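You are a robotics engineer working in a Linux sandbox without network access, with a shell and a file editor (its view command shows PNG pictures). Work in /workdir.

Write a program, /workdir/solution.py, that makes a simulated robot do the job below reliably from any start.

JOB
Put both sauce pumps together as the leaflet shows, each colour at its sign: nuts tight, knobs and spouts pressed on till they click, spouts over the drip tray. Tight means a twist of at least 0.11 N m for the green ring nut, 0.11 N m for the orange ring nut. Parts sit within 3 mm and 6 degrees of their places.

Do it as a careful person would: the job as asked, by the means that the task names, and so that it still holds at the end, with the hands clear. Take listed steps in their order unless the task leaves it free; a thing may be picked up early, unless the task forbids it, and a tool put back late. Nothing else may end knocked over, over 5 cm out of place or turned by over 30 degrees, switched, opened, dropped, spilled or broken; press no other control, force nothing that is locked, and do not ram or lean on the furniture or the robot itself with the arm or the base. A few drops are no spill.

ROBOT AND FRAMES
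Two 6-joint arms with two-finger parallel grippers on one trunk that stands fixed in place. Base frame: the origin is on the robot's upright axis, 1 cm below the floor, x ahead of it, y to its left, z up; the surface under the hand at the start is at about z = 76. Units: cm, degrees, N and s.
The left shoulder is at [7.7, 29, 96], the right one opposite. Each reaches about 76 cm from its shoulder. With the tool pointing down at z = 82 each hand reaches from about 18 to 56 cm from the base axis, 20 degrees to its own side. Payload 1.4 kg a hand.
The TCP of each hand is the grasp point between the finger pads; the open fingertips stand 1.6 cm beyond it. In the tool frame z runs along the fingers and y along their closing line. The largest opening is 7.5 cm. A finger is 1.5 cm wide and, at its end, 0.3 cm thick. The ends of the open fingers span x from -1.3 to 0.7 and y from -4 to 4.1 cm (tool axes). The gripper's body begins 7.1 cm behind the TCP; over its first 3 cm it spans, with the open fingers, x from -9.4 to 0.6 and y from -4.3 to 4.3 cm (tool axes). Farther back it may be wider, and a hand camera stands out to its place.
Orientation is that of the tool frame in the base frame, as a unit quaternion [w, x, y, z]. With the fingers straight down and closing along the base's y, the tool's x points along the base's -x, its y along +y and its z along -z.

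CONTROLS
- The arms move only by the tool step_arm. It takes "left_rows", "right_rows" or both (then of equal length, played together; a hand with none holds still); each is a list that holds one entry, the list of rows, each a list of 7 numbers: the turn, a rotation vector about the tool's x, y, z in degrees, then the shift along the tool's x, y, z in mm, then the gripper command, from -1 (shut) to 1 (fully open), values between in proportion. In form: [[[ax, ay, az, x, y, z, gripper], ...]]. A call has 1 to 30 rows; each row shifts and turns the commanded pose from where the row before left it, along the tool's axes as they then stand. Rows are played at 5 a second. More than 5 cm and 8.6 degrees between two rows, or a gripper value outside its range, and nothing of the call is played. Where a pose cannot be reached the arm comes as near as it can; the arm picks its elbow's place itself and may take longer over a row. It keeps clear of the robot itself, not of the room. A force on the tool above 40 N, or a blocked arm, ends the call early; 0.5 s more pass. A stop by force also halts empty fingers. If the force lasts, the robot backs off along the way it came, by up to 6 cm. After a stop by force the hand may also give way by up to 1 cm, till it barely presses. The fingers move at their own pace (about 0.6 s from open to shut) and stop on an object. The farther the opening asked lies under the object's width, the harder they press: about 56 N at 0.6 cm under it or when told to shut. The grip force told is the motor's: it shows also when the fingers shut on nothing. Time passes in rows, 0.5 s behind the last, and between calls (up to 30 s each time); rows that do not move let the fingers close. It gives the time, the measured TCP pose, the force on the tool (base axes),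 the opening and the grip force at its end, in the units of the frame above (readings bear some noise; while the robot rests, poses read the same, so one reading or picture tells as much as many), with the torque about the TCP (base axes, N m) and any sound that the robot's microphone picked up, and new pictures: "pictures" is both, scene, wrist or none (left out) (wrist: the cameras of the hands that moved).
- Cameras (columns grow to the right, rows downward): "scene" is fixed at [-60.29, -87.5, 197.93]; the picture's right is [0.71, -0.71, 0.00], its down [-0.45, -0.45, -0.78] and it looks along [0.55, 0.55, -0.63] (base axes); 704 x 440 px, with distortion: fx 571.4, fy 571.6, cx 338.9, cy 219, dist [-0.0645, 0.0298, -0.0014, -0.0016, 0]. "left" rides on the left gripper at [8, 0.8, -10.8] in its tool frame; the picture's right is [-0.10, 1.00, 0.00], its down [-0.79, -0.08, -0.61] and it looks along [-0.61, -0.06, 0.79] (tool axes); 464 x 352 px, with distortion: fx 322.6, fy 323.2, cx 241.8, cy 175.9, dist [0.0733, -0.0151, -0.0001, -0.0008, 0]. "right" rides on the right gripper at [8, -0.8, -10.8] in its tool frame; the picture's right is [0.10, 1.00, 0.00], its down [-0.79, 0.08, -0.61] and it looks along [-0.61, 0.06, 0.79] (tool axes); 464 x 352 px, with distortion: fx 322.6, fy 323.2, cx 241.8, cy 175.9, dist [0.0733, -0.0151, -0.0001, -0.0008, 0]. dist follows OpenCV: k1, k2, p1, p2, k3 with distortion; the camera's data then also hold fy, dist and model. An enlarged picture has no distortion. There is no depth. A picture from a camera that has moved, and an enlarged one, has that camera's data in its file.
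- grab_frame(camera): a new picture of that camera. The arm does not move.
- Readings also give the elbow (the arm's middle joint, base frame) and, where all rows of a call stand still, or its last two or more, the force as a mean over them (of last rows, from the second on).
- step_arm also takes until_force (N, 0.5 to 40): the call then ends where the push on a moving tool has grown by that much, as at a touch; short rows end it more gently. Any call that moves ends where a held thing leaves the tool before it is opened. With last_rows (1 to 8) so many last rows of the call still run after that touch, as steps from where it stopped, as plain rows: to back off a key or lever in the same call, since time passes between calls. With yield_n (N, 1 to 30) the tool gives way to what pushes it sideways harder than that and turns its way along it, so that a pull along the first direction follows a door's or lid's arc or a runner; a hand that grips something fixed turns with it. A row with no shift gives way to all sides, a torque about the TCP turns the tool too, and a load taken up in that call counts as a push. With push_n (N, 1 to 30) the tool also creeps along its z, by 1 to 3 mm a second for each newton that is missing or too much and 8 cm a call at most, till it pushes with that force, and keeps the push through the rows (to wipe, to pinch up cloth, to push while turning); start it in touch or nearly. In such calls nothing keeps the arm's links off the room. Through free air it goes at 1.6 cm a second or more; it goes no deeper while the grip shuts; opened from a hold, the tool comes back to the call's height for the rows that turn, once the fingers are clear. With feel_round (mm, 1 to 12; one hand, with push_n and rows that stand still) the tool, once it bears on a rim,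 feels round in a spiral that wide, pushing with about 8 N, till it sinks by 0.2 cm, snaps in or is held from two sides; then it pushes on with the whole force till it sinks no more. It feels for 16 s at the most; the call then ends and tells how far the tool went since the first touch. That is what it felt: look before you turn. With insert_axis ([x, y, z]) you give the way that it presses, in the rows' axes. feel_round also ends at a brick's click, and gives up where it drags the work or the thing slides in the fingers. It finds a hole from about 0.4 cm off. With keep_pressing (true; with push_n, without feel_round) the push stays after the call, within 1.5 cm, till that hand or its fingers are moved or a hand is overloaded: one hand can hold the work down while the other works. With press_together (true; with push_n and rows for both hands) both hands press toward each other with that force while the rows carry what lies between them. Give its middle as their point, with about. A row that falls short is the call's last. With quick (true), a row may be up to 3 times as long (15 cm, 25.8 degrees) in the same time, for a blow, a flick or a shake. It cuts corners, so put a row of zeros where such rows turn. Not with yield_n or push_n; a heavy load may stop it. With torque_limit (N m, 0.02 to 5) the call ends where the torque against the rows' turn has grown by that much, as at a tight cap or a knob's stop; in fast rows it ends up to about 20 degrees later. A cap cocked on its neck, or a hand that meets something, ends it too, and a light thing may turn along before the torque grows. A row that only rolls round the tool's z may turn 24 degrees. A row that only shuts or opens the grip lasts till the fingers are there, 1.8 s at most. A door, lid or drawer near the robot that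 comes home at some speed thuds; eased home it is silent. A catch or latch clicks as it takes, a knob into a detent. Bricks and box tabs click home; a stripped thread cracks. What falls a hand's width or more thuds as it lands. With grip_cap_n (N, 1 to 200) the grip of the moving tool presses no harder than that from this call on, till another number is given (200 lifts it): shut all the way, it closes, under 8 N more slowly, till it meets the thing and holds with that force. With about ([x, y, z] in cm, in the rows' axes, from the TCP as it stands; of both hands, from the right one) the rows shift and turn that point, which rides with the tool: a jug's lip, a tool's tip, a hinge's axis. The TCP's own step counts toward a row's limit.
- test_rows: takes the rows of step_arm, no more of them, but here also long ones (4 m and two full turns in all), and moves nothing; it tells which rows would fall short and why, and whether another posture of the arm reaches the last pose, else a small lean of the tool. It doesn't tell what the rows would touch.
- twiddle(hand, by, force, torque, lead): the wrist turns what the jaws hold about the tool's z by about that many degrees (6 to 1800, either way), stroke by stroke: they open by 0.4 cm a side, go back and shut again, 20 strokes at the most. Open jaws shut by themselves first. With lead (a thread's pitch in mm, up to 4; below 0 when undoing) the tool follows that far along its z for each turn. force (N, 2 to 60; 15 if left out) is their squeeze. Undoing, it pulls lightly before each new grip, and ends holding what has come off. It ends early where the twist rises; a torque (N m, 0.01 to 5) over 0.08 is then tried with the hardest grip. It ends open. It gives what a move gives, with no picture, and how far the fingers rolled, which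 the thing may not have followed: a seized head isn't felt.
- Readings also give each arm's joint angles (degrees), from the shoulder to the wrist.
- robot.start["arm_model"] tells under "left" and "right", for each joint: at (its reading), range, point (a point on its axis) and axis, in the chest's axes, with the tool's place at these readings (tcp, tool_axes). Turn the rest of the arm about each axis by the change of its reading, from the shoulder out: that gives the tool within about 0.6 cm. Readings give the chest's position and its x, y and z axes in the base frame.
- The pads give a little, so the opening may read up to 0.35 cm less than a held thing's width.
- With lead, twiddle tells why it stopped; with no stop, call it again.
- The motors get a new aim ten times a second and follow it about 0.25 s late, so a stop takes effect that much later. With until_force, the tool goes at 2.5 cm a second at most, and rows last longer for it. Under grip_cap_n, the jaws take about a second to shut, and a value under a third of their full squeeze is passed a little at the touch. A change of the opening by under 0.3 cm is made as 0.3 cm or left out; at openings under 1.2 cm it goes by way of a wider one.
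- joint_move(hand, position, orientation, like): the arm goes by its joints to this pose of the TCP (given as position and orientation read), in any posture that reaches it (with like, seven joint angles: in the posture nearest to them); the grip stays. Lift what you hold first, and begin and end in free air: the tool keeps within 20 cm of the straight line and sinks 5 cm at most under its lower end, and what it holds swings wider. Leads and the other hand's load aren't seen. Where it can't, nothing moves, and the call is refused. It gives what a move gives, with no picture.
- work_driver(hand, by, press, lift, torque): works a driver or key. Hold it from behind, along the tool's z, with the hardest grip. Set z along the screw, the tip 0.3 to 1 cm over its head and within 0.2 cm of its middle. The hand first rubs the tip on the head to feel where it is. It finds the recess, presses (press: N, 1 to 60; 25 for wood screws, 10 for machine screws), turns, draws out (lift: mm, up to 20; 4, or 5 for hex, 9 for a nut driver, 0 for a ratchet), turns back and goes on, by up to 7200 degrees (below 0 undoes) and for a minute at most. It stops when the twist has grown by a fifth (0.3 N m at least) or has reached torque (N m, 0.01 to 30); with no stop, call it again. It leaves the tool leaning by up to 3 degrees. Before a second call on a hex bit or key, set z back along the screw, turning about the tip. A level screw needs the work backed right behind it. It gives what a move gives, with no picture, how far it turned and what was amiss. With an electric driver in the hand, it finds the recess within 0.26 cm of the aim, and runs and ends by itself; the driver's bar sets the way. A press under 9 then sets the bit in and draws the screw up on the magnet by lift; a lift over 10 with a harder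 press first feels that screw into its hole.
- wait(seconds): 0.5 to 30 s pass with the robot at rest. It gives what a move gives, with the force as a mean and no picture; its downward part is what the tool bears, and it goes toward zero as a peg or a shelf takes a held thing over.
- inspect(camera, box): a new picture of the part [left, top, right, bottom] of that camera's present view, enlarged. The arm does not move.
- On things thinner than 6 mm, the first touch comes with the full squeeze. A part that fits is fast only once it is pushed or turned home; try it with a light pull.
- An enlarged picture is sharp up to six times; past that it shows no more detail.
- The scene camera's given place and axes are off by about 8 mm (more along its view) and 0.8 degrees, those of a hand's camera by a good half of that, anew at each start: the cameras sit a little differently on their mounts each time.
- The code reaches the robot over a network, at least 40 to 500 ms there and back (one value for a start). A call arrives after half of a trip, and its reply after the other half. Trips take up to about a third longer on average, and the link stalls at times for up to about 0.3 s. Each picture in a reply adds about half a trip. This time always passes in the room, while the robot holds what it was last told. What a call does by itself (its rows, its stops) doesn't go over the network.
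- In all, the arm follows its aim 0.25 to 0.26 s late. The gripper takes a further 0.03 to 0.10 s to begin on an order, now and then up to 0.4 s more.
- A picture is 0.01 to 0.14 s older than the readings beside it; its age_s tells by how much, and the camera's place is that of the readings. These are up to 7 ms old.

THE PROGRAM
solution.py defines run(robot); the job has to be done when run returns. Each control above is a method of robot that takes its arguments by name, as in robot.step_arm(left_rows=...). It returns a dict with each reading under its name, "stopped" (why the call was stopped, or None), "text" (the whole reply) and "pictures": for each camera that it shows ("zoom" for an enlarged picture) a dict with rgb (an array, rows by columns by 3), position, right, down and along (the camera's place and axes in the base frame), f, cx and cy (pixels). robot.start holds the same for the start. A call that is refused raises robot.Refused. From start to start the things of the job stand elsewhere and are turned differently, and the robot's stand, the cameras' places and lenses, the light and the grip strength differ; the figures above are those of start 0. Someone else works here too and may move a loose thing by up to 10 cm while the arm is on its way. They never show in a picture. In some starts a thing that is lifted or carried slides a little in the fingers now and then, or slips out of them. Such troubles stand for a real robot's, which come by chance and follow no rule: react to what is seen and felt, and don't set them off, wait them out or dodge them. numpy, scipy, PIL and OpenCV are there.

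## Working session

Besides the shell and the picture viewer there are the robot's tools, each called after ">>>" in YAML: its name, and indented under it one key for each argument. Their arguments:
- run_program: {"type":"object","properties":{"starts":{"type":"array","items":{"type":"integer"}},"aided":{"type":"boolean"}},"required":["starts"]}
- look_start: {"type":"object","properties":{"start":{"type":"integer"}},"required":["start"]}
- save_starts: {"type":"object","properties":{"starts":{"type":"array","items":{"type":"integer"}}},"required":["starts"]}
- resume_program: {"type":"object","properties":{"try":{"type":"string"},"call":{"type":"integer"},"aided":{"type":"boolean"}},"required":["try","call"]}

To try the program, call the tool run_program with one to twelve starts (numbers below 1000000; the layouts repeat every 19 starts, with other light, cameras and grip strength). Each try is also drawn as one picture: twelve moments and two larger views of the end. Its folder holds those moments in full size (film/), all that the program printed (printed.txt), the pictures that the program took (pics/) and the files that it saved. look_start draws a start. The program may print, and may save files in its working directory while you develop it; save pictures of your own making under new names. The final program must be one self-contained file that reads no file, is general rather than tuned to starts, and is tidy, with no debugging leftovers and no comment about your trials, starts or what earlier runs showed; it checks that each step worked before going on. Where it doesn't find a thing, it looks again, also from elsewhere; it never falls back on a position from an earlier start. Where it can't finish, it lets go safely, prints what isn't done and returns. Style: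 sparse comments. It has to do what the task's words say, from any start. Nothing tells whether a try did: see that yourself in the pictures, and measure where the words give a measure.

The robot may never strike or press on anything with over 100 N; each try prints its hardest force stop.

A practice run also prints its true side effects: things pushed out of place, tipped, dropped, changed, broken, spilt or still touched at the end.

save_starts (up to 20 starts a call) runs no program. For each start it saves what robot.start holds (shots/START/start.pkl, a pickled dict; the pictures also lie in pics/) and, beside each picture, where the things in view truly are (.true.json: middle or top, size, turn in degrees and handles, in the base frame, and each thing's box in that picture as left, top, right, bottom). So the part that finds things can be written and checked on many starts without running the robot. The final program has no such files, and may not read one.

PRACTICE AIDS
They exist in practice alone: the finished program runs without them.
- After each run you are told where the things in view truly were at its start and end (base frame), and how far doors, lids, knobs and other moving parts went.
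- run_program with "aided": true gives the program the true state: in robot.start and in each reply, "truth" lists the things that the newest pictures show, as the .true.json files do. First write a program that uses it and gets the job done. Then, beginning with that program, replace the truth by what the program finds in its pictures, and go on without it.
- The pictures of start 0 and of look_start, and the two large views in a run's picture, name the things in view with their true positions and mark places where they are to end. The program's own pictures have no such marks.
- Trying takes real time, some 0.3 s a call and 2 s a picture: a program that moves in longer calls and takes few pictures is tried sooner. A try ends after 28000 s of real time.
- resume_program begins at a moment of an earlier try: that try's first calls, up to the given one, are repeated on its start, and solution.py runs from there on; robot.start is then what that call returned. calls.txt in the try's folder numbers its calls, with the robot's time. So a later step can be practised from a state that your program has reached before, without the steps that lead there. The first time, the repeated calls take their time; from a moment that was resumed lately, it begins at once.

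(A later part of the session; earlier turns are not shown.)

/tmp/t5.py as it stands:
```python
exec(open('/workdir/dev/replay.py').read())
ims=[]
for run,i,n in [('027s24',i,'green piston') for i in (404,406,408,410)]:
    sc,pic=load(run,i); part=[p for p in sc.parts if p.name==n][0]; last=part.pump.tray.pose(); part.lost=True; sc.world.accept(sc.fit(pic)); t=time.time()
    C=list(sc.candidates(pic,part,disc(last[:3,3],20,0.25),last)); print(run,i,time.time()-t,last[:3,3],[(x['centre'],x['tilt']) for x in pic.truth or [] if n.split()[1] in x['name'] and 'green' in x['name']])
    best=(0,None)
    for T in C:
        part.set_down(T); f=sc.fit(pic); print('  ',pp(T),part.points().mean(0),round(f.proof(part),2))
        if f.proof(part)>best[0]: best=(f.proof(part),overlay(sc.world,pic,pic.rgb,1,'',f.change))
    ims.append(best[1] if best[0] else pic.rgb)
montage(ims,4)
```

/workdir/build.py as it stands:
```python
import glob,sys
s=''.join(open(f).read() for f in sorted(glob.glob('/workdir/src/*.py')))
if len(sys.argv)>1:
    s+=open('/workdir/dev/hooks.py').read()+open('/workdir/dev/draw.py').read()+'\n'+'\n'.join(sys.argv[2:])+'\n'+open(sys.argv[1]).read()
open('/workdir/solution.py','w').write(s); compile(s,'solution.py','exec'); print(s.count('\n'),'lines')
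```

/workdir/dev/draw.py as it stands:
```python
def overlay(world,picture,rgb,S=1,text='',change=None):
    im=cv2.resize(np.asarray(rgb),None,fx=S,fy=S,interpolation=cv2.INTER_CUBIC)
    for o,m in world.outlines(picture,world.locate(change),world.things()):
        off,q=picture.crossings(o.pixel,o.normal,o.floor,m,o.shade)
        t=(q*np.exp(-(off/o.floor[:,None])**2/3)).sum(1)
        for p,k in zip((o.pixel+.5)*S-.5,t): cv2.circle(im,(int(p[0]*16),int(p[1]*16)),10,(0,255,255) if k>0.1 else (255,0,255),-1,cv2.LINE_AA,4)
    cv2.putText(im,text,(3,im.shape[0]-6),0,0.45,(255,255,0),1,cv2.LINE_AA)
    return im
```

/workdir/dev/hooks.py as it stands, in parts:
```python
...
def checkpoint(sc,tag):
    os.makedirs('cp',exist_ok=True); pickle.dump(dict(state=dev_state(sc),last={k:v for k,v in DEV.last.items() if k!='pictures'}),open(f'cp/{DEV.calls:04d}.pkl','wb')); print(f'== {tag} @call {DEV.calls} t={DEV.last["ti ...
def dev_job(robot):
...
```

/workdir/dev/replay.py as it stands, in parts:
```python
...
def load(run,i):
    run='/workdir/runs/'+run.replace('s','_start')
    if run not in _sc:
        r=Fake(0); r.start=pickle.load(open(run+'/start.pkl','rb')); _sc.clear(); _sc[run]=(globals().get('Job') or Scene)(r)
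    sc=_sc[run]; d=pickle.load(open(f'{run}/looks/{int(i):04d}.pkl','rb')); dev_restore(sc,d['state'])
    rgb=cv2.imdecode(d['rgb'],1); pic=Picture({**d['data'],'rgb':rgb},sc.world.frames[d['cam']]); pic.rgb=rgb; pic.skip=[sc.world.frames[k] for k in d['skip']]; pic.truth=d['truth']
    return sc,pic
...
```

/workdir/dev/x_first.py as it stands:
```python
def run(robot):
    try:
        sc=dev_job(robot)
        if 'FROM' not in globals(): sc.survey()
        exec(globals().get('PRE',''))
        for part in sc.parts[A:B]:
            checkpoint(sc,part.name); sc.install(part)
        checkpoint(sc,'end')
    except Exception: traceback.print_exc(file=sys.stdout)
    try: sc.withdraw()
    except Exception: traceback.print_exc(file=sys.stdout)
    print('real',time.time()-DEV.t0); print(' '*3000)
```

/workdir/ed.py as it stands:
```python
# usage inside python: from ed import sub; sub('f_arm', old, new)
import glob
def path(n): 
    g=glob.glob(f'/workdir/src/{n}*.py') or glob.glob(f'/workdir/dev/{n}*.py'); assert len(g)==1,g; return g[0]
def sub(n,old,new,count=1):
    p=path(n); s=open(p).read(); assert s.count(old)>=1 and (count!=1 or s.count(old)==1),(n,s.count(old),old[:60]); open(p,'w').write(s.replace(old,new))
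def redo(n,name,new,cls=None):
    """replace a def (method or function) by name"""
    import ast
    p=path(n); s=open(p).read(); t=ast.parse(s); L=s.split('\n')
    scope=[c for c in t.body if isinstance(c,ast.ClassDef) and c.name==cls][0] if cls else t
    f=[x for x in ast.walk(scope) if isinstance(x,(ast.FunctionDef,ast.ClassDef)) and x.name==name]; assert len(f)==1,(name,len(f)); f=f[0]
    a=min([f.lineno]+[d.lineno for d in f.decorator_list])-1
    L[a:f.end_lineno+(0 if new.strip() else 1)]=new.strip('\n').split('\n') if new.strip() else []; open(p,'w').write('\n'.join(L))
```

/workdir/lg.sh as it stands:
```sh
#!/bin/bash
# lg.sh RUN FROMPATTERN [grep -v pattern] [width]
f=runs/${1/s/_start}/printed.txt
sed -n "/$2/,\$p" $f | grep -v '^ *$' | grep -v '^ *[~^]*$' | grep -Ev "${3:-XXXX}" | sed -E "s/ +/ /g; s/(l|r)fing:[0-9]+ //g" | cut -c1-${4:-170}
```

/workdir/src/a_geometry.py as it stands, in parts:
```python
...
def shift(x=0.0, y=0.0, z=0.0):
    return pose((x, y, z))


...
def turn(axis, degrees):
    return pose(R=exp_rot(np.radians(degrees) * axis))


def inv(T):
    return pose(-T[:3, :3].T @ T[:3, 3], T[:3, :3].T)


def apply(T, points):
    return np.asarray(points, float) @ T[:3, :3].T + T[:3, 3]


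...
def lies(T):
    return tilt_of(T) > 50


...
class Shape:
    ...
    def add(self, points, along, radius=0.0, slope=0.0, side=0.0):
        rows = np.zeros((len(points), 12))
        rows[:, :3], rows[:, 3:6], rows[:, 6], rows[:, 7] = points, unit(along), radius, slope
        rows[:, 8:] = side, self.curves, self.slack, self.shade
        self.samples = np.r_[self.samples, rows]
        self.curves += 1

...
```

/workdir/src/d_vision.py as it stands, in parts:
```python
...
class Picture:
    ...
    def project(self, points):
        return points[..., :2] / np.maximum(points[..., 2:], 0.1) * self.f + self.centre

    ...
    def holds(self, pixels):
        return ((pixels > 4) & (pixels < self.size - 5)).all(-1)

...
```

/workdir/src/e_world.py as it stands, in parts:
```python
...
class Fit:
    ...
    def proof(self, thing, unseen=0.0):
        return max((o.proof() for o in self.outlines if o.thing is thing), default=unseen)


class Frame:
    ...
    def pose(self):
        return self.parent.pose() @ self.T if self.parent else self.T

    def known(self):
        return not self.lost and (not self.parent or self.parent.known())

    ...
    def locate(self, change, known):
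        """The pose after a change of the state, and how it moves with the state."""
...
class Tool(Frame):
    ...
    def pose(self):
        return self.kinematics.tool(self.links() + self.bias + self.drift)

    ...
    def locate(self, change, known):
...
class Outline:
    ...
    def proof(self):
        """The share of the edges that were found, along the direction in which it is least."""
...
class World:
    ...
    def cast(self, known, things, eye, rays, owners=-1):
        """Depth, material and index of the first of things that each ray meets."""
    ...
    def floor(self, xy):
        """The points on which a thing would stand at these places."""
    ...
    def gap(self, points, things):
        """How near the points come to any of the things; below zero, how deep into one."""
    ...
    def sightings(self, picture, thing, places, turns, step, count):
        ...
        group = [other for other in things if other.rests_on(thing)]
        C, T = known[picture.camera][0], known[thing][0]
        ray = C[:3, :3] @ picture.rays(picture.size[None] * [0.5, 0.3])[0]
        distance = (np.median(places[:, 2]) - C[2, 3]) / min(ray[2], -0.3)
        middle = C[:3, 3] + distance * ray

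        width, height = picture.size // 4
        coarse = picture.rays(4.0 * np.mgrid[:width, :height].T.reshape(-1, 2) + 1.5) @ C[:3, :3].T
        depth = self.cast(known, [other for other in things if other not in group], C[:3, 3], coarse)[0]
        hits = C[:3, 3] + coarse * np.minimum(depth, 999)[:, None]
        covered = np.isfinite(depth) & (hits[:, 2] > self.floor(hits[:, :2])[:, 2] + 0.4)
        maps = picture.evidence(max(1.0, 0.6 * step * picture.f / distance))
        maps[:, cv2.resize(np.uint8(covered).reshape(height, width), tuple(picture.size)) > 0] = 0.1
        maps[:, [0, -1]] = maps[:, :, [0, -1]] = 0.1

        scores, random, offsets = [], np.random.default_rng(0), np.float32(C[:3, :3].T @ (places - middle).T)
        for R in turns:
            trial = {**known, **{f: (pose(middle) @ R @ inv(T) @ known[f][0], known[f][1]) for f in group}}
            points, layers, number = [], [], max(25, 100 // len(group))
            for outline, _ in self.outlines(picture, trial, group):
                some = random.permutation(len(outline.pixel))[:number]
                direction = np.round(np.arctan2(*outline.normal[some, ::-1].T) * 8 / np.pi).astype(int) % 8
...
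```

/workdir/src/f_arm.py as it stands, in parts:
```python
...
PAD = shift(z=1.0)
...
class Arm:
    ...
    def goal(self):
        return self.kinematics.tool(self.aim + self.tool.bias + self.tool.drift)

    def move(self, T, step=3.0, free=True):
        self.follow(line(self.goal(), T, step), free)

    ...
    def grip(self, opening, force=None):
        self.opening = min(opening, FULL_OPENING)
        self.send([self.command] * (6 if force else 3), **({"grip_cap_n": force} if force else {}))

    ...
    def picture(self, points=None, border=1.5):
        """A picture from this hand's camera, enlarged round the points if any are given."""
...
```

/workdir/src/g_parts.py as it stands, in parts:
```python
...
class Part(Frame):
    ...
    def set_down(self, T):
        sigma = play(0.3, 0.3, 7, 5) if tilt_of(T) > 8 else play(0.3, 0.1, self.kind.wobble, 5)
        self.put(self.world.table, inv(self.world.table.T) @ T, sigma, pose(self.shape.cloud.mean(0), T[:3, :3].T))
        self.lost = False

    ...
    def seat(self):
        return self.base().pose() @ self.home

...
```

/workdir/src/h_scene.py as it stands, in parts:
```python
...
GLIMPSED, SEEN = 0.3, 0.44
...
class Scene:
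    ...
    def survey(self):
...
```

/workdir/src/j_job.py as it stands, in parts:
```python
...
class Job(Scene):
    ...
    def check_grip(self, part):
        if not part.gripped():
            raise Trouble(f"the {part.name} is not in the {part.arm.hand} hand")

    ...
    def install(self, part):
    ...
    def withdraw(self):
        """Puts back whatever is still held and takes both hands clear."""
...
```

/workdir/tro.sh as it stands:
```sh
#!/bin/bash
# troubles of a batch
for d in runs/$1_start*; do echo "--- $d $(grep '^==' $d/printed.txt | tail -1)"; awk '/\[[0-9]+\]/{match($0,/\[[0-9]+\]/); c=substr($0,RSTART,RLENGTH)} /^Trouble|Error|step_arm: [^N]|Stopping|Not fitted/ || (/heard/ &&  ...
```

View /tmp/m.png

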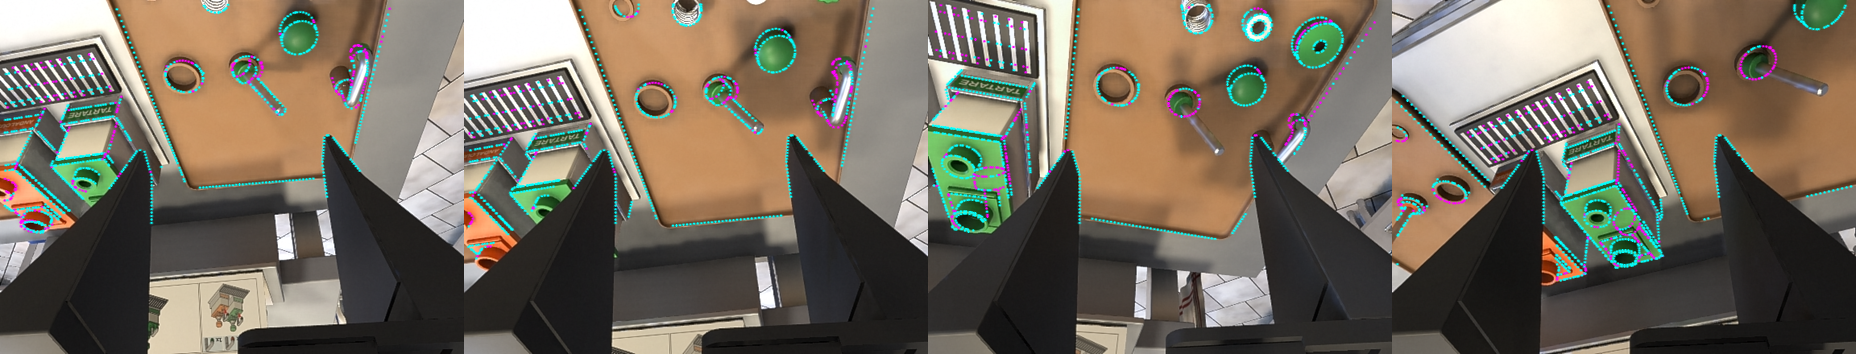

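```bash
cd /workdir && cat > e.py <<'EOF'
from ed import *
sub('e_world','''        depth = self.cast(known, [other for other in things if other not in group], C[:3, 3], coarse)[0]
''','''        depth, behind, _ = self.cast(known, [other for other in things if other not in group], C[:3, 3], coarse)
''')
sub('e_world','''        maps[:, cv2.resize(np.uint8(covered).reshape(height, width), tuple(picture.size)) > 0] = 0.1
''','''        for layer, image in enumerate(maps):
            image[cv2.resize(np.uint8(covered | (behind == layer)).reshape(height, width), tuple(picture.size)) > 0] = 0.1
''')
EOF
python3 e.py; python3 /tmp/t5.py
```

```text
027s24 404 6.5430121421813965 [53.46 20.72 75.8 ] [([53.5, 22.4, 79.9], 25)]
   [53.27 20.39 75.78] yaw -10.2 tilt 0.0 [53.24 20.33 78.51] 0.17
   [55.06  2.54 85.4 ] yaw -0.0 tilt 0.0 [55.04  2.47 88.13] 0.38
   [52.84 20.2  76.97] yaw -166.3 tilt 93.8 [55.4  21.1  76.81] 0.51
   [52.27 20.28 77.72] yaw -163.4 tilt 102.0 [54.82 21.06 77.17] 0.51
   [53.71 20.07 75.81] yaw 110.5 tilt 25.0 [53.97 21.21 78.27] 0.7
   [53.75 20.03 76.55] yaw 157.9 tilt 39.6 [52.31 21.   78.65] 0.43
   [53.29 20.09 76.35] yaw 47.6 tilt 40.4 [54.47 21.39 78.44] 0.51
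   [52.74 19.87 76.3 ] yaw 36.6 tilt 60.8 [54.73 21.16 77.64] 0.41
   [51.48 19.03 77.4 ] yaw 44.5 tilt 80.1 [53.79 20.41 77.89] 0.23
027s24 406 6.811033248901367 [53.46 20.72 75.78] [([53.5, 22.4, 79.9], 25)]
   [53.28 20.42 75.77] yaw -10.2 tilt 0.0 [53.25 20.36 78.49] 0.18
   [52.48 20.1  77.38] yaw -149.8 tilt 101.9 [54.94 21.14 76.83] 0.54
   [43.42 14.94 76.02] yaw 132.2 tilt 17.4 [43.   15.63 78.62] 0.27
   [53.78 20.08 76.24] yaw 150.4 tilt 32.3 [52.6  20.91 78.55] 0.34
   [46.09  7.05 76.2 ] yaw 13.7 tilt 68.3 [48.59  7.42 77.22] 0.32
   [74.57 25.09 76.71] yaw -125.8 tilt 67.8 [73.02 23.1  77.75] 0.28
027s24 408 6.191605567932129 [53.46 20.73 75.77] [([53.5, 22.4, 79.9], 25)]
   [53.3  20.29 75.88] yaw -10.3 tilt 0.6 [53.3  20.21 78.61] 0.29
   [53.2  19.97 76.48] yaw 45.2 tilt 87.0 [55.21 21.8  76.64] 0.59
   [64.07  5.56 77.59] yaw -5.7 tilt 103.7 [61.44  5.87 76.96] 0.53
   [63.03  5.86 77.24] yaw -6.3 tilt 95.2 [60.33  6.16 77.  ] 0.23
   [46.61  4.78 76.93] yaw 85.6 tilt 21.3 [47.23  5.58 79.46] 0.12
   [44.57  7.45 76.24] yaw -0.9 tilt 69.0 [47.11  7.43 77.23] 0.39
   [72.07  8.45 76.81] yaw 107.5 tilt 69.3 [71.32 10.88 77.79] 0.33
027s24 410 6.070894956588745 [53.46 20.72 75.76] [([53.5, 22.4, 79.9], 25)]
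   [53.46 20.72 75.76] yaw -10.2 tilt 0.0 [53.43 20.66 78.48] 0.08
   [53.17 20.02 76.6 ] yaw 39.4 tilt 88.0 [55.25 21.78 76.71] 0.51
   [46.23  3.56 76.97] yaw 86.1 tilt 24.3 [46.89  4.49 79.45] 0.2
   [53.56 20.01 75.89] yaw 58.2 tilt 26.3 [53.82 21.15 78.35] 0.52
   [55.44  7.92 76.16] yaw -0.5 tilt 45.9 [57.38  7.89 78.07] 0.28
   [51.92 19.2  77.17] yaw 52.0 tilt 76.5 [53.83 21.03 77.82] 0.42
```

```bash
cd /workdir && cat > e.py <<'EOF'
from ed import *
redo('h_scene','candidates','''
    def candidates(self, picture, part, xy, last):
        """The poses at which a picture may show a lost part: standing, then fallen, the likeliest first."""
        def sightings(posture, period, count):
            turns = [turn(Z, angle) @ posture for angle in range(0, period or 1, 6)]
            part.lost = False
            return [T for _, T in self.world.sightings(picture, part, places, turns, 0.25, count)
                    if self.world.gap(apply(T, part.shape.cloud), others) > -0.45]

        def ranked(poses):
            found = []
            for T in poses:
                part.set_down(T)
                fit = self.fit(picture)
                found.append((fit.proof(part) + GLIMPSED * (T is last), part.locate(fit.change, {})[0]))
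            return [T for score, T in sorted(found, key=lambda entry: -entry[0])[:4] if score > 0.85 * GLIMPSED]

        others, places = [thing for thing in [self.station, *self.parts] if thing.known()], self.world.floor(xy)
        places = places[picture.holds(picture.project(apply(inv(picture.camera.pose()), places + part.height / 3 * Z)))]
        if len(places):
            yield from ranked(sightings(np.eye(4), part.kind.period, 5) + [last, part.seat()])
            yield from ranked([T for posture in part.falls for T in sightings(posture, 360, 3)])
''')
EOF
python3 e.py; python3 build.py dev/x_first.py 'A,B=4,5' 'FROM="027s22",200'
```

```text
2078 lines
```

>>> resume_program:
  try: "027_start22"
  call: 200
  aided: true

```text
start 22: the program ran to its end; ended at 526 s after 57 calls; force stops 0; side effects: none; picture: runs/028_start22/film.png
truly, at the start (base frame, cm): sauce station middle [38.2, 17.4, 77.4], turned -88.0 degrees; sauce jar middle [42.3, 35.5, 79.9], turned -85.0 degrees; green jar lid middle [41.3, 46.0, 77.0], turned -85.0 degrees; green pump barrel middle [22.0, 17.9, 80.0], turned 86.0 degrees; pump spring middle [21.1, 36.6, 77.6], turned -85.0 degrees; green piston middle [29.9, 39.2, 79.9], turned -85.0 degrees; portion collar middle [20.6, 42.0, 76.4], turned -85.0 degrees; sauce jar middle [45.5, 0.3, 79.9], turned -85.0 degrees; orange jar lid middle [46.5, -10.2, 77.0], turned -85.0 degrees; orange pump barrel middle [33.4, 1.1, 80.5], turned -85.0 degrees; valve ball middle [26.1, -1.0, 76.4], turned 118.0 degrees; pump spring middle [24.9, -4.7, 77.6], turned -85.0 degrees; orange piston middle [34.0, -5.6, 79.9], turned -85.0 degrees; portion collar middle [25.4, -10.1, 76.4], turned -85.0 degrees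; green ring nut middle [20.0, 48.0, 76.5], turned -85.0 degrees; green pump knob middle [25.9, 44.0, 76.9], turned -85.0 degrees
truly, at the end (base frame, cm): sauce station middle [38.2, 17.4, 77.4], turned -88.0 degrees; sauce jar middle [41.4, 22.2, 80.2], turned -88.0 degrees; green jar lid middle [41.5, 22.1, 85.1], turned -88.0 degrees; green pump barrel middle [43.7, 22.2, 82.3], turned 91.0 degrees; valve ball middle [28.5, 36.9, 76.4], turned 16.0 degrees; pump spring middle [21.1, 36.6, 77.6], turned -85.0 degrees; green piston middle [29.9, 39.2, 79.9], turned -85.0 degrees; portion collar middle [20.6, 42.0, 76.4], turned -85.0 degrees; sauce jar middle [41.7, 12.8, 80.2], turned -88.0 degrees; orange jar lid middle [41.7, 12.8, 85.1], turned -88.0 degrees; orange pump barrel middle [33.4, 1.1, 80.5], turned -85.0 degrees; valve ball middle [26.1, -1.0, 76.4], turned 118.0 degrees; pump spring middle [24.9, -4.7, 77.6], turned -85.0 degrees; portion collar middle [25.4, -10.1, 76.4], turned -85.0 degrees; green ring nut middle [20.0, 48.0, 76.5], turned -85.0 degrees; green pump knob middle [25.9, 44.0, 76.9], turned -85.0 degrees
```

```bash
cd /workdir; ./lg.sh 028s22 '== green barrel' 'XXX' 170
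```

```text
== green barrel @call 200 t=0 real=414
 travel[201] left to [20.29 20.25 97.65] err [-0.08 0.03 0.05] q [-42. -9. 24. 79. 0. 20.]
 look 202 l x1.0 stat:62 gtray:84 gjar:58 glid:81 otray:75 ojar:26 olid:37 obarr:54 oball:45 ospri:74 opist:66 ocoll:58
 sees[203] green barrel False 0.01 [22.4 18.38 78.79] yaw 87.2 tilt 0.5
 sees[204] green barrel False 0.17 [30.14 21.5 77.82] yaw -65.9 tilt 80.0
 travel[205] left to [21.99 16.48 98.06] err [-0.05 -0.15 0.1 ] q [-29. 4. 14. 84. -10. -30.]
 look 206 l x1.0 stat:65 gtray:75 gjar:43 glid:75 gball:1 gspri:60 gpist:64 otray:82 ojar:47 olid:69 oball:47 ospri:72 opist:70 ocoll:52 oknob:72
 sees[207] green barrel False 0.01 [22.4 18.38 78.79] yaw 87.2 tilt 0.5
 look 208 l x2.8 gtray:84 gbarr:71 gball:5
 sees[208] green barrel True 0.67 [25.96 19.68 76.38] yaw 85.0 tilt 81.3
 travel[209] left to [20.34 26.64 90.83] err [ 0.13 -0.02 -0.07] q [-22. -18. 46. 61. -2. 30.]
 look 210 l x1.0 stat:60 gtray:82 gball:6 otray:83 ojar:40
 look 211 l x2.0 stat:19 gtray:80 gbarr:80 gball:4
 sees[211] green barrel True 0.77 [25.91 19.59 76.5 ] yaw 55.4 tilt 81.3
 to_seat[211] None
 to_seat[211] None
 to_seat[211] None
 to_seat[211] green barrel left cost 47 lean 70 pad [0. 0. 9.3] goal [43.85 23.46 77.32] yaw 2.7 tilt 0.2
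 to_stopover[211] green barrel right cost 132 lean 120 pad [-0.21 -0.06 1.38] goal [24.73 16.61 76.5 ] yaw 93.3 tilt 86.2
 travel[212] left to [ 28. 43.18 102. ] err [ 0.02 -0.17 0.03] q [29. -4. 8. 75. -8. 31.]
 move[214] right err [-0. 0.08 0.1 ] F [-0.2 -0.3 0. ] M [-0.06 0. -0.02]
 travel[214] right to [25.39 20.09 84.37] err [-0. 0.08 0.1 ] q [ 62. 45. -13. 34. 32. -60.]
 look 215 r x1.4 stat:6 gtray:69 gbarr:76 gball:10 gspri:72 gnut:63 gknob:61
 sees[215] green barrel True 0.73 [25.85 19.61 76.49] yaw 55.2 tilt 81.5
 settle[216] err [ 0.03 -0.12 -0.08] F [0.1 0.3 0.5]
 look 217 r x1.4 stat:17 gtray:60 gbarr:79 gball:21 gspri:57 gpist:27 gnut:70 gcoll:67 gknob:66 gspou:49
 sees[217] green barrel True 0.75 [25.81 19.62 76.48] yaw 55.1 tilt 81.5
 move[218] right err [-0.08 -0.09 0.09] F [ 0.3 -0.8 0.6] M [-0.06 0.01 0.03]
 grip[219] right (0, 30.0) width 2.85 F [1.2 0.7 3.2] grip 27.6
 move[220] right err [-0.48 -0.33 -1.11] F [ 1.2 0.7 -1.9] M [ 0.04 -0.01 0.01]
 move[222] right err [0.02 0.16 0.51] F [ 1.2 0.3 -1.8] M [-0.1 0.03 0. ]
 travel[222] right to [24.96 17.52 81.6 ] err [0.02 0.16 0.51] q [ 59. 48. -13. 34. 30. -26.]
 likeliest[223] green barrel score 0.70 proof 0.86 station 0.52
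 look 223 r x1.0 stat:51 gtray:73 gjar:64 glid:69 gbarr:85
 settle[225] err [0.09 0.01 0.06] F [0.6 0.9 0.8]
 move[226] right err [0.04 0.17 0.4 ] F [ 0.1 1.1 -0.1] M [-0.07 0. -0.04]
 grip[227] right (4.2,) width 4.14 F [0.6 0. 0.4] grip 0.2
 move[228] right err [-0.09 0. -0.56] F [-0.5 -0.4 -1.3] M [ 0.04 -0.04 0.01]
 to_seat[228] green barrel left cost 47 lean 70 pad [0. 0. 9.3] goal [43.84 23.48 77.26] yaw 2.7 tilt 0.2
 travel[229] right to [ 28. -34. 102.] err [-0.26 -0.05 -0.09] q [-13. -12. 15. 78. 5. -14.]
 move[231] left err [-0.08 0.01 -0.06] F [-0.3 -0.3 0.2] M [ 0.01 0.06 -0.01]
 travel[231] left to [24.42 26.17 83.28] err [-0.08 0.01 -0.06] q [ 12. 9. 49. 50. -15. -79.]
 look 232 l x1.3 stat:24 gtray:77 gbarr:70 gball:7 gspri:71
 sees[232] green barrel True 0.68 [24.8 16.9 76.05] yaw 103.4 tilt 83.2
 settle[233] err [-0.13 0.04 -0.08] F [-1. 0.1 0.8]
 look 234 l x1.2 stat:20 gtray:81 gbarr:70 gball:6 gspri:75
 sees[234] green barrel True 0.70 [24.84 16.83 76.25] yaw 101.9 tilt 84.2
 move[235] left err [0.06 0.09 0.18] F [-0.2 0.4 1.4] M [-0.01 0.05 0.01]
 grip[236] left (0, 30.0) width 2.82 F [-0.2 -1.1 0.4] grip 28.1
 move[237] left err [0.38 0.13 0.16] F [ 0.1 -0.1 -2.2] M [ 0.04 -0.05 -0.01]
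 travel[239] left to [42.99 23.22 97.72] err [-0.17 0.25 -0.6 ] q [-26. -11. 51. -12. 38. -16.]
 travel[240] right to [ 37.29 -0.63 100.36] err [-0.11 -0.37 0.08] q [ 40. 23. -18. 67. 13. -31.]
 look 241 r x1.0 stat:64 gtray:80 gjar:49 glid:79 gbarr:59 gball:10 gspri:39 gnut:66 gcoll:54 gknob:60 otray:74 ojar:61 olid:78 obarr:69
 likeliest[243] green barrel score 0.70 proof 0.77 station 0.79
 look 242 l x1.4 gbarr:67
 look 243 r x2.7 gtray:78 gjar:65 glid:84 gbarr:79 olid:80
 sight[243] green barrel 0.70 off [-0.93 0.65 9.68] yaw -0.2 tilt 4.3 pad [-0.07 -0. 9.42] lean 71.9
 settle[244] err [-0.03 0.04 -0.08] F [-0.5 0.3 1.5]
 likeliest[246] green barrel score 0.73 proof 0.83 station 0.78
 look 245 l x1.4 gbarr:72
 look 246 r x3.0 gtray:78 gjar:68 glid:83 gbarr:82 olid:79
 sight[246] green barrel 0.73 off [0.01 0.03 8.3 ] yaw 0.2 tilt 0.3 pad [-0.06 0. 9.42] lean 71.9
 move[247] left err [ 0.19 -0.16 0.53] F [-3.4 -0.7 4.2] M [ 0.01 0.24 -0.02]
 bear[248] (1.8, 0, 0) d [ 0.36 -0.18 0.56] F [-3.5 -0.5 5.1] M [-0.01 0.18 0.01]
 bear[249] (1.8, 0.2, 1.2000000000000002) d [-0.06 -0.12 -0.29] F [ 0.3 1.6 -1.3] M [-0.02 -0.11 -0.02]
 work_in[249] True rise 6.57 goal 7.35 miss 0.14
 move[250] left err [ 0.07 -0. 0.2 ] F [-2.1 0.3 2.4] M [0.02 0.09 0.02]
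 work_in[250] True rise -0.04 goal 0.15 miss 0.19
 grip[251] left (4.2,) width 4.23 F [ 0.2 -0.6 0.9] grip 0.1
 move[252] left err [ 0.22 -0.04 0.2 ] F [ 1.2 0.4 -1.1] M [-0.02 -0.01 0. ]
 move[253] left err [ 0.11 -0.07 0.23] F [ 1.3 0.8 -2.3] M [-0.01 -0.04 -0.07]
 likeliest[255] green barrel score 0.78 proof 0.82 station 0.82
 look 254 l x1.8 glid:85 gbarr:79
 look 255 r x4.3 gjar:59 glid:85 gbarr:84 olid:83
 check_seat[255] green barrel [0.03 0.02 0.03] yaw -0.3 tilt 0.2
== end @call 255 t=517 real=603
 travel[256] right to [ 28. -34. 102.] err [ 0.12 0.07 -0.42] q [-12. -11. 16. 77. 4. -14.]
 travel[257] left to [ 28. 43.22 102. ] err [ 0.02 0.01 -0.23] q [29. -4. 9. 75. -8. 31.]
real 610.1338176727295
```

```bash
cd /workdir && cat > dev/x_fall.py <<'EOF'
_take=Job.take; DROPPED=set()
def take(s,part,plan):
    _take(s,part,plan)
    if part.kind.name in DROP and part not in DROPPED:
        DROPPED.add(part); arm=part.arm; c=pose((arm.goal()@PAD)[:3,3])
        arm.move(shift(*DROP[part.kind.name][:3]*np.array([1,arm.side,1]))@c@turn(X,DROP[part.kind.name][3]*arm.side)@inv(c)@arm.goal(),1.5)
        with contextlib.suppress(Trouble): arm.grip(part.width+3)
        arm.grip(0,30); checkpoint(s,'dropped '+part.name); s.check_grip(part)
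Job.take=take
_fetch=Job.fetch; ASK=set()
def fetch(s,part):
    _fetch(s,part)
    if part.kind.name=='spout' and not lies(part.origin) and part not in ASK: ASK.add(part); part.spin+=15
Job.fetch=fetch
def run(robot):
    try:
        sc=dev_job(robot)
        if 'FROM' not in globals(): sc.survey()
        exec(globals().get('PRE',''))
        pump=sc.pumps[int(sc.station.pose()[0,3]>SPLIT)]
        for name in NAMES:
            part=pump.parts[name]; checkpoint(sc,part.name); sc.install(part)
        checkpoint(sc,'end')
    except Exception: traceback.print_exc(file=sys.stdout)
    try: sc.withdraw()
    except Exception: traceback.print_exc(file=sys.stdout)
    print('real',time.time()-DEV.t0); print(' '*3000)
EOF
python3 - <<'EOF'
import json,glob
for n in range(8):
    for f in glob.glob(f'/workdir/shots/{n}/**/*scene.true.json',recursive=True):
        d=json.load(open(f)); d=d if isinstance(d,list) else d.get('things',d)
        print(n,[t['centre'] for t in d if 'station' in t['name']])
EOF
```

```text
0 [[35.5, 2.5, 78.3]]
1 [[45.5, 3.3, 77.1]]
2 [[47.4, 1.0, 77.1]]
3 [[38.2, 17.4, 77.4]]
4 [[51.0, 15.2, 76.9]]
5 [[55.3, -2.0, 76.6]]
6 [[47.3, -6.0, 77.6]]
7 [[50.7, -3.2, 76.4]]
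```

```bash
cd /workdir && python3 build.py dev/x_fall.py 'SPLIT=46.5' 'NAMES=["jar","lid","barrel","spring","piston","spout"]' 'DROP=dict(spring=(2.5,-2.5,-1.5,40),piston=(4.5,0,-1,-25),spout=(4,-4,-1,20))'
```

```text
2094 lines
```

>>> run_program:
  starts: [20,21]
  aided: true

```text
start 20: the program ran to its end; ended at 757 s after 400 calls; force stops 1, the hardest at 41 N; side effects: pumps spout tartare is still touched; picture: runs/029_start20/film.png
truly, at the start (base frame, cm): sauce station middle [45.5, 3.3, 77.9], turned -94.0 degrees; sauce jar middle [55.2, 20.5, 80.3], turned -92.0 degrees; green jar lid middle [55.6, 31.0, 77.5], turned -92.0 degrees; green pump barrel middle [43.1, 19.0, 80.9], turned -92.0 degrees; valve ball middle [32.3, 3.0, 76.4], turned -157.0 degrees; pump spring middle [34.3, 24.4, 78.1], turned -92.0 degrees; green piston middle [43.4, 25.8, 80.3], turned -92.0 degrees; portion collar middle [34.6, 29.9, 76.9], turned -92.0 degrees; sauce jar middle [53.8, -14.9, 80.3], turned -94.0 degrees; orange jar lid middle [53.2, -25.4, 77.5], turned -94.0 degrees; orange pump barrel middle [42.0, -12.2, 80.9], turned -94.0 degrees; valve ball middle [36.6, -10.7, 76.9], turned -99.0 degrees; pump spring middle [32.7, -16.6, 78.1], turned -94.0 degrees; orange piston middle [41.6, -19.0, 80.3], turned -94.0 degrees; portion collar middle [32.3, -22.1, 76.9], turned -94.0 degrees; green ring nut middle [34.8, 35.9, 76.9], turned -92.0 degrees
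truly, at the end (base frame, cm): sauce station middle [45.5, 3.3, 77.9], turned -94.0 degrees; sauce jar middle [49.2, 7.8, 80.6], turned -94.0 degrees; green jar lid middle [49.1, 7.8, 85.6], turned -94.0 degrees; green pump barrel middle [51.3, 7.6, 82.7], turned -93.0 degrees; valve ball middle [32.3, 3.0, 76.4], turned -157.0 degrees; pump spring middle [51.3, 7.6, 82.2], turned -99.0 degrees; green piston middle [51.3, 7.6, 88.4], turned -94.0 degrees; portion collar middle [23.9, 34.4, 77.0], turned 175.0 degrees; sauce jar middle [53.8, -14.9, 80.3], turned -94.0 degrees; orange jar lid middle [53.2, -25.4, 77.5], turned -94.0 degrees; orange pump barrel middle [42.0, -12.2, 80.9], turned -94.0 degrees; valve ball middle [36.6, -10.7, 76.9], turned -99.0 degrees; pump spring middle [32.7, -16.6, 78.1], turned -94.0 degrees; orange piston middle [41.6, -19.0, 80.3], turned -94.0 degrees; portion collar middle [32.3, -22.1, 76.9], turned -94.0 degrees; green ring nut middle [37.4, -3.3, 79.2], turned -104.0 degrees

start 21: the program ran to its end; ended at 1528 s after 1102 calls; force stops 0; side effects: none; picture: runs/029_start21/film.png
truly, at the start (base frame, cm): sauce station middle [47.4, 1.0, 76.3], turned -83.0 degrees; sauce jar middle [54.7, 19.8, 78.8], turned -83.0 degrees; green jar lid middle [53.4, 30.2, 75.9], turned -83.0 degrees; green pump barrel middle [38.3, 14.7, 79.4], turned -146.0 degrees; valve ball middle [34.3, 4.8, 74.8], turned 138.0 degrees; pump spring middle [33.5, 20.2, 76.5], turned -83.0 degrees; green piston middle [42.2, 23.1, 78.8], turned -83.0 degrees; portion collar middle [32.8, 25.7, 75.3], turned -83.0 degrees; sauce jar middle [60.6, -14.9, 78.8], turned -83.0 degrees; orange jar lid middle [61.8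, -25.3, 75.9], turned -83.0 degrees; orange pump barrel middle [44.7, -12.5, 79.4], turned -95.0 degrees; valve ball middle [39.4, -14.9, 75.3], turned -83.0 degrees; pump spring middle [40.1, -20.4, 76.5], turned -83.0 degrees; orange piston middle [49.2, -21.1, 78.8], turned -83.0 degrees; portion collar middle [40.8, -25.8, 75.3], turned -83.0 degrees; green ring nut middle [32.1, 31.6, 75.4], turned -83.0 degrees
truly, at the end (base frame, cm): sauce station middle [47.4, 1.0, 76.3], turned -83.0 degrees; sauce jar middle [54.7, 19.8, 78.8], turned -83.0 degrees; green jar lid middle [53.4, 30.2, 75.9], turned -83.0 degrees; green pump barrel middle [38.3, 14.7, 79.4], turned -146.0 degrees; valve ball middle [34.3, 4.8, 74.8], turned 138.0 degrees; pump spring middle [33.5, 20.2, 76.5], turned -83.0 degrees; green piston middle [42.2, 23.1, 78.8], turned -83.0 degrees; portion collar middle [32.8, 25.7, 75.3], turned -83.0 degrees; sauce jar middle [51.4, -3.2, 79.1], turned -83.0 degrees; orange jar lid middle [51.4, -3.2, 84.0], turned -83.0 degrees; orange pump barrel middle [53.5, -3.0, 81.2], turned -83.0 degrees; valve ball middle [39.4, -14.9, 75.3], turned -83.0 degrees; pump spring middle [41.8, -23.2, 75.7], turned 28.0 degrees; orange piston middle [49.2, -21.1, 78.8], turned -83.0 degrees; portion collar middle [40.8, -25.8, 75.3], turned -83.0 degrees; green pump knob middle [38.1, 27.8, 75.8], turned -83.0 degrees
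```

```bash
cd /workdir; ./tro.sh 029 200; grep -E '^==' runs/029_start2*/printed.txt
```

```text
--- runs/029_start20 == dropped green spout @call 249 t=469 real=625
[156] Trouble: the green spring is not in the left hand.
[201] Trouble: the green piston is not in the left hand.
[249] Trouble: the green spout is not in the left hand.
[281] [281] step_arm: stopped in row 9 (left hand): the force on the tool passed its limit at 41 N (the readings are from after the stop); the commanded pose is now the measured one ['stops so far: 1,
[281] Trouble: stopped in row 9 (left hand): the force on the tool passed its limit at 41 N (the readings are from after the stop); the commanded pose is now the measured one.
[282] [282] step_arm: None ['heard: thud', 'stops so far: 1, the hardest at 41 N']
[393] Trouble: the place of the green spout is not in sight.
[394] Trouble: no clear way for the right hand.
[395] Trouble: no clear way for the right hand.
[396] Trouble: no clear way for the right hand.
[397] Trouble: no clear way for the right hand.
[398] Trouble: no clear way for the right hand.
[399] Trouble: no clear way for the right hand.
--- runs/029_start21 == dropped orange spring @call 167 t=308 real=382
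[167] Trouble: the orange spring is not in the right hand.
[285] Trouble: the orange spring was not found.
[405] Trouble: the orange spring was not found.
[522] Trouble: the orange spring was not found.
[636] Trouble: the orange spring was not found.
[751] Trouble: the orange spring was not found.
[865] Trouble: the orange spring was not found.
[985] Trouble: the orange spring was not found.
[1101] Trouble: the orange spring was not found.
runs/029_start20/printed.txt:== green jar @call 49 t=92 real=98
runs/029_start20/printed.txt:== green lid @call 79 t=148 real=173
runs/029_start20/printed.txt:== green barrel @call 110 t=204 real=246
runs/029_start20/printed.txt:== green spring @call 144 t=270 real=360
runs/029_start20/printed.txt:== dropped green spring @call 156 t=298 real=391
runs/029_start20/printed.txt:== green piston @call 189 t=361 real=485
runs/029_start20/printed.txt:== dropped green piston @call 201 t=387 real=513
runs/029_start20/printed.txt:== green spout @call 236 t=441 real=590
runs/029_start20/printed.txt:== dropped green spout @call 249 t=469 real=625
runs/029_start21/printed.txt:== orange jar @call 63 t=117 real=125
runs/029_start21/printed.txt:== orange lid @call 93 t=166 real=191
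runs/029_start21/printed.txt:== orange barrel @call 123 t=219 real=260
runs/029_start21/printed.txt:== orange spring @call 155 t=279 real=347
runs/029_start21/printed.txt:== dropped orange spring @call 167 t=308 real=382
```

```bash
cd /workdir && ./lg.sh 029s20 '== dropped green spout' 'XXX' 190 | head -70
```

```text
== dropped green spout @call 249 t=469 real=625
Trouble: the green spout is not in the left hand.
 grip[250] left (2.36,) width 2.4 F [ 0.1 -0.2 0. ] grip 0.1
 move[251] left err [ 0.75 -0.26 -0.35] F [-1.3 1.1 0.3] M [-0.03 0. -0.03]
 travel[252] left to [43.64 30.71 97.36] err [ 0.39 -0.65 -1. ] q [ 1. 29. -19. 76. 2. -2.]
 look 253 l x1.0 stat:81 gtray:10 gjar:60 glid:79
 sees[254] green spout False 0.08 [51.66 32.22 80.07] yaw -5.2 tilt 11.1
 sees[255] green spout False 0.44 [51.56 34.26 75.83] yaw -4.8 tilt 0.8
 sees[256] green spout False 0.27 [70.96 35.62 75.16] yaw -178.3 tilt 1.3
 sees[257] green spout False 0.15 [70.04 35.65 75.19] yaw -179.4 tilt 1.4
 sees[258] green spout False 0.29 [69.61 28.77 75.92] yaw -7.6 tilt 93.1
 sees[259] green spout False 0.25 [69.16 20.06 75.8 ] yaw -3.1 tilt 88.1
 sees[260] green spout False 0.31 [69.12 21.21 75.95] yaw -4.0 tilt 89.8
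 sees[261] green spout False 0.24 [69.58 31.19 76.14] yaw -1.5 tilt 94.1
 travel[262] left to [44.93 25.91 97.36] err [ 0.06 0.03 -0.41] q [ -2. 32. -25. 81. 3. -40.]
 look 263 l x1.0 gtray:8 gknob:3
 sees[264] green spout False 0.17 [51.68 32.47 80.35] yaw -6.7 tilt 18.2
 look 265 l x3.6 gtray:8 gspou:59
 sees[265] green spout True 0.53 [51.26 33.08 75.76] yaw -16.6 tilt 1.8
 travel[266] left to [42.45 37.21 91.33] err [-0.1 -0.17 -0.09] q [ 14. 16. 11. 48. -12. 35.]
 look 267 l x1.0 stat:77 gtray:11 glid:79 gbarr:61 gknob:0
 look 268 l x2.7 gtray:9 gknob:0 gspou:67
 sees[268] green spout True 0.59 [51.39 33. 75.83] yaw -16.7 tilt 1.8
 to_seat[268] green spout left cost 10 lean 15 pad [0. 0. 4.4] goal [45.47 7.59 85.76] yaw -5.3 tilt 0.1
 travel[269] left to [51.1 33.3 86.23] err [-0.02 0.01 0.52] q [ 6. 39. -13. 53. -10. 34.]
 look 270 l x1.5 stat:71 gtray:9 gspou:58
 sees[270] green spout True 0.51 [51.21 33.02 75.82] yaw -17.5 tilt 1.7
 settle[271] err [ 0.08 -0.05 -0.02] F [ 0.3 -0.1 1.3]
 look 272 l x1.3 stat:69 gtray:14 gjar:45 gspou:62
 sees[272] green spout True 0.49 [51.31 33.04 75.82] yaw -16.8 tilt 1.8
 move[273] left err [-0.04 0.11 0.04] F [-0.1 -0.4 0.4] M [-0.04 0.02 0. ]
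 grip[274] left (0, 55) width 1.08 F [0.3 0.4 0.3] grip 60.0
 move[275] left err [-0.86 0.59 -1.89] F [-0.1 -0.8 -5.6] M [ 0.38 -0.06 -0.02]
 travel[276] left to [45. 7.65 99.06] err [1.76 3.42 4.71] q [-28. 36. -47. 83. 16. -23.]
 travel[277] right to [ 36.1 -12.67 100.19] err [-0.09 -0.03 -0.03] q [ 28. 5. 4. 59. 15. -33.]
 look 278 r x1.0 stat:71 gtray:15 gjar:56 glid:77 gbarr:76 gball:75 gpist:68 gknob:0 gspou:0 ojar:48
 likeliest[280] green spout score 0.09 proof 0.09 station 0.74
 look 279 l x1.4 stat:71 gtray:4 glid:83 gbarr:69 gpist:67 gspou:11 otray:76
 look 280 r x1.6 gtray:10 gjar:63 glid:83 gbarr:81 gpist:66 gknob:0
 sight[280] green spout 0.09 off [ 3.55 3.21 13.74] yaw 1.4 tilt 11.6 pad [-0.2 0.05 4.2 ] lean 14.6
 [281] step_arm: stopped in row 9 (left hand): the force on the tool passed its limit at 41 N (the readings are from after the stop); the commanded pose is now the measured one ['stops so fa
Trouble: stopped in row 9 (left hand): the force on the tool passed its limit at 41 N (the readings are from after the stop); the commanded pose is now the measured one.
 [282] step_arm: None ['heard: thud', 'stops so far: 1, the hardest at 41 N']
 move[282] left err [-0.15 -0.42 -0.19] F [-0.5 -0.4 -1. ] M [0.05 0.01 0.02]
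 [283] step_arm: None ['stops so far: 1, the hardest at 41 N']
 travel[283] right to [ 28. -34. 102.] err [-0.68 -0.27 0.22] q [-10. -12. 13. 75. 2. -10.]
 [284] step_arm: None ['stops so far: 1, the hardest at 41 N']
 travel[284] left to [44.96 7.56 99. ] err [-0.24 -1.1 -0.41] q [-29. 42. -44. 81. 3. -26.]
 [285] step_arm: None ['stops so far: 1, the hardest at 41 N']
 travel[285] right to [28.25 -9.67 96.15] err [ 0.23 -0.09 0.1 ] q [ 43. -15. 35. 34. 1. -1.]
 look 286 r x1.0 stat:67 gtray:22 gjar:68 glid:79 gbarr:68 gball:64 gpist:69 gnut:5 gcoll:5 gknob:0 gspou:21 otray:57 ojar:56 obarr:75
 likeliest[288] green spout score 0.13 proof 0.10 station 0.69
 look 287 l x1.4 stat:73 gtray:3 glid:69 gbarr:60 gpist:0 gspou:12 otray:83 ojar:73
 look 288 r x2.2 gtray:6 gjar:69 glid:85 gbarr:81 gpist:30 gspou:16
 sight[288] green spout 0.13 off [-0.6 -1.43 7.65] yaw -1.0 tilt 2.6 pad [-0.25 0.08 4.19] lean 13.9
 [289] step_arm: None ['stops so far: 1, the hardest at 41 N']
 [290] step_arm: None ['stops so far: 1, the hardest at 41 N']
 [291] step_arm: None ['stops so far: 1, the hardest at 41 N']
 [292] step_arm: None ['stops so far: 1, the hardest at 41 N']
 settle[292] err [-0.06 -0.12 -0.02] F [ 0.9 -1.1 0.4]
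 likeliest[294] green spout score 0.13 proof 0.18 station 0.71
 look 293 l x1.6 stat:84 gtray:6 gjar:70 glid:71 gbarr:0 gpist:35 gspou:21 otray:71
 look 294 r x3.5 gtray:12 gjar:62 glid:83 gbarr:81 gpist:35 gspou:6
 sight[294] green spout 0.13 off [-0.06 -0.19 1.75] yaw 0.1 tilt 0.7 pad [-0.25 0.08 4.21] lean 14.0
 [295] step_arm: None ['stops so far: 1, the hardest at 41 N']
 [296] step_arm: None ['stops so far: 1, the hardest at 41 N']
 [297] step_arm: None ['stops so far: 1, the hardest at 41 N']
 settle[297] err [-0.1 0.02 -0.03] F [ 1.7 -1.5 0.1]
 likeliest[299] green spout score 0.15 proof 0.19 station 0.72
 look 298 l x1.6 stat:84 gtray:7 gjar:73 glid:70 gbarr:0 gpist:37 gspou:23 otray:71
```

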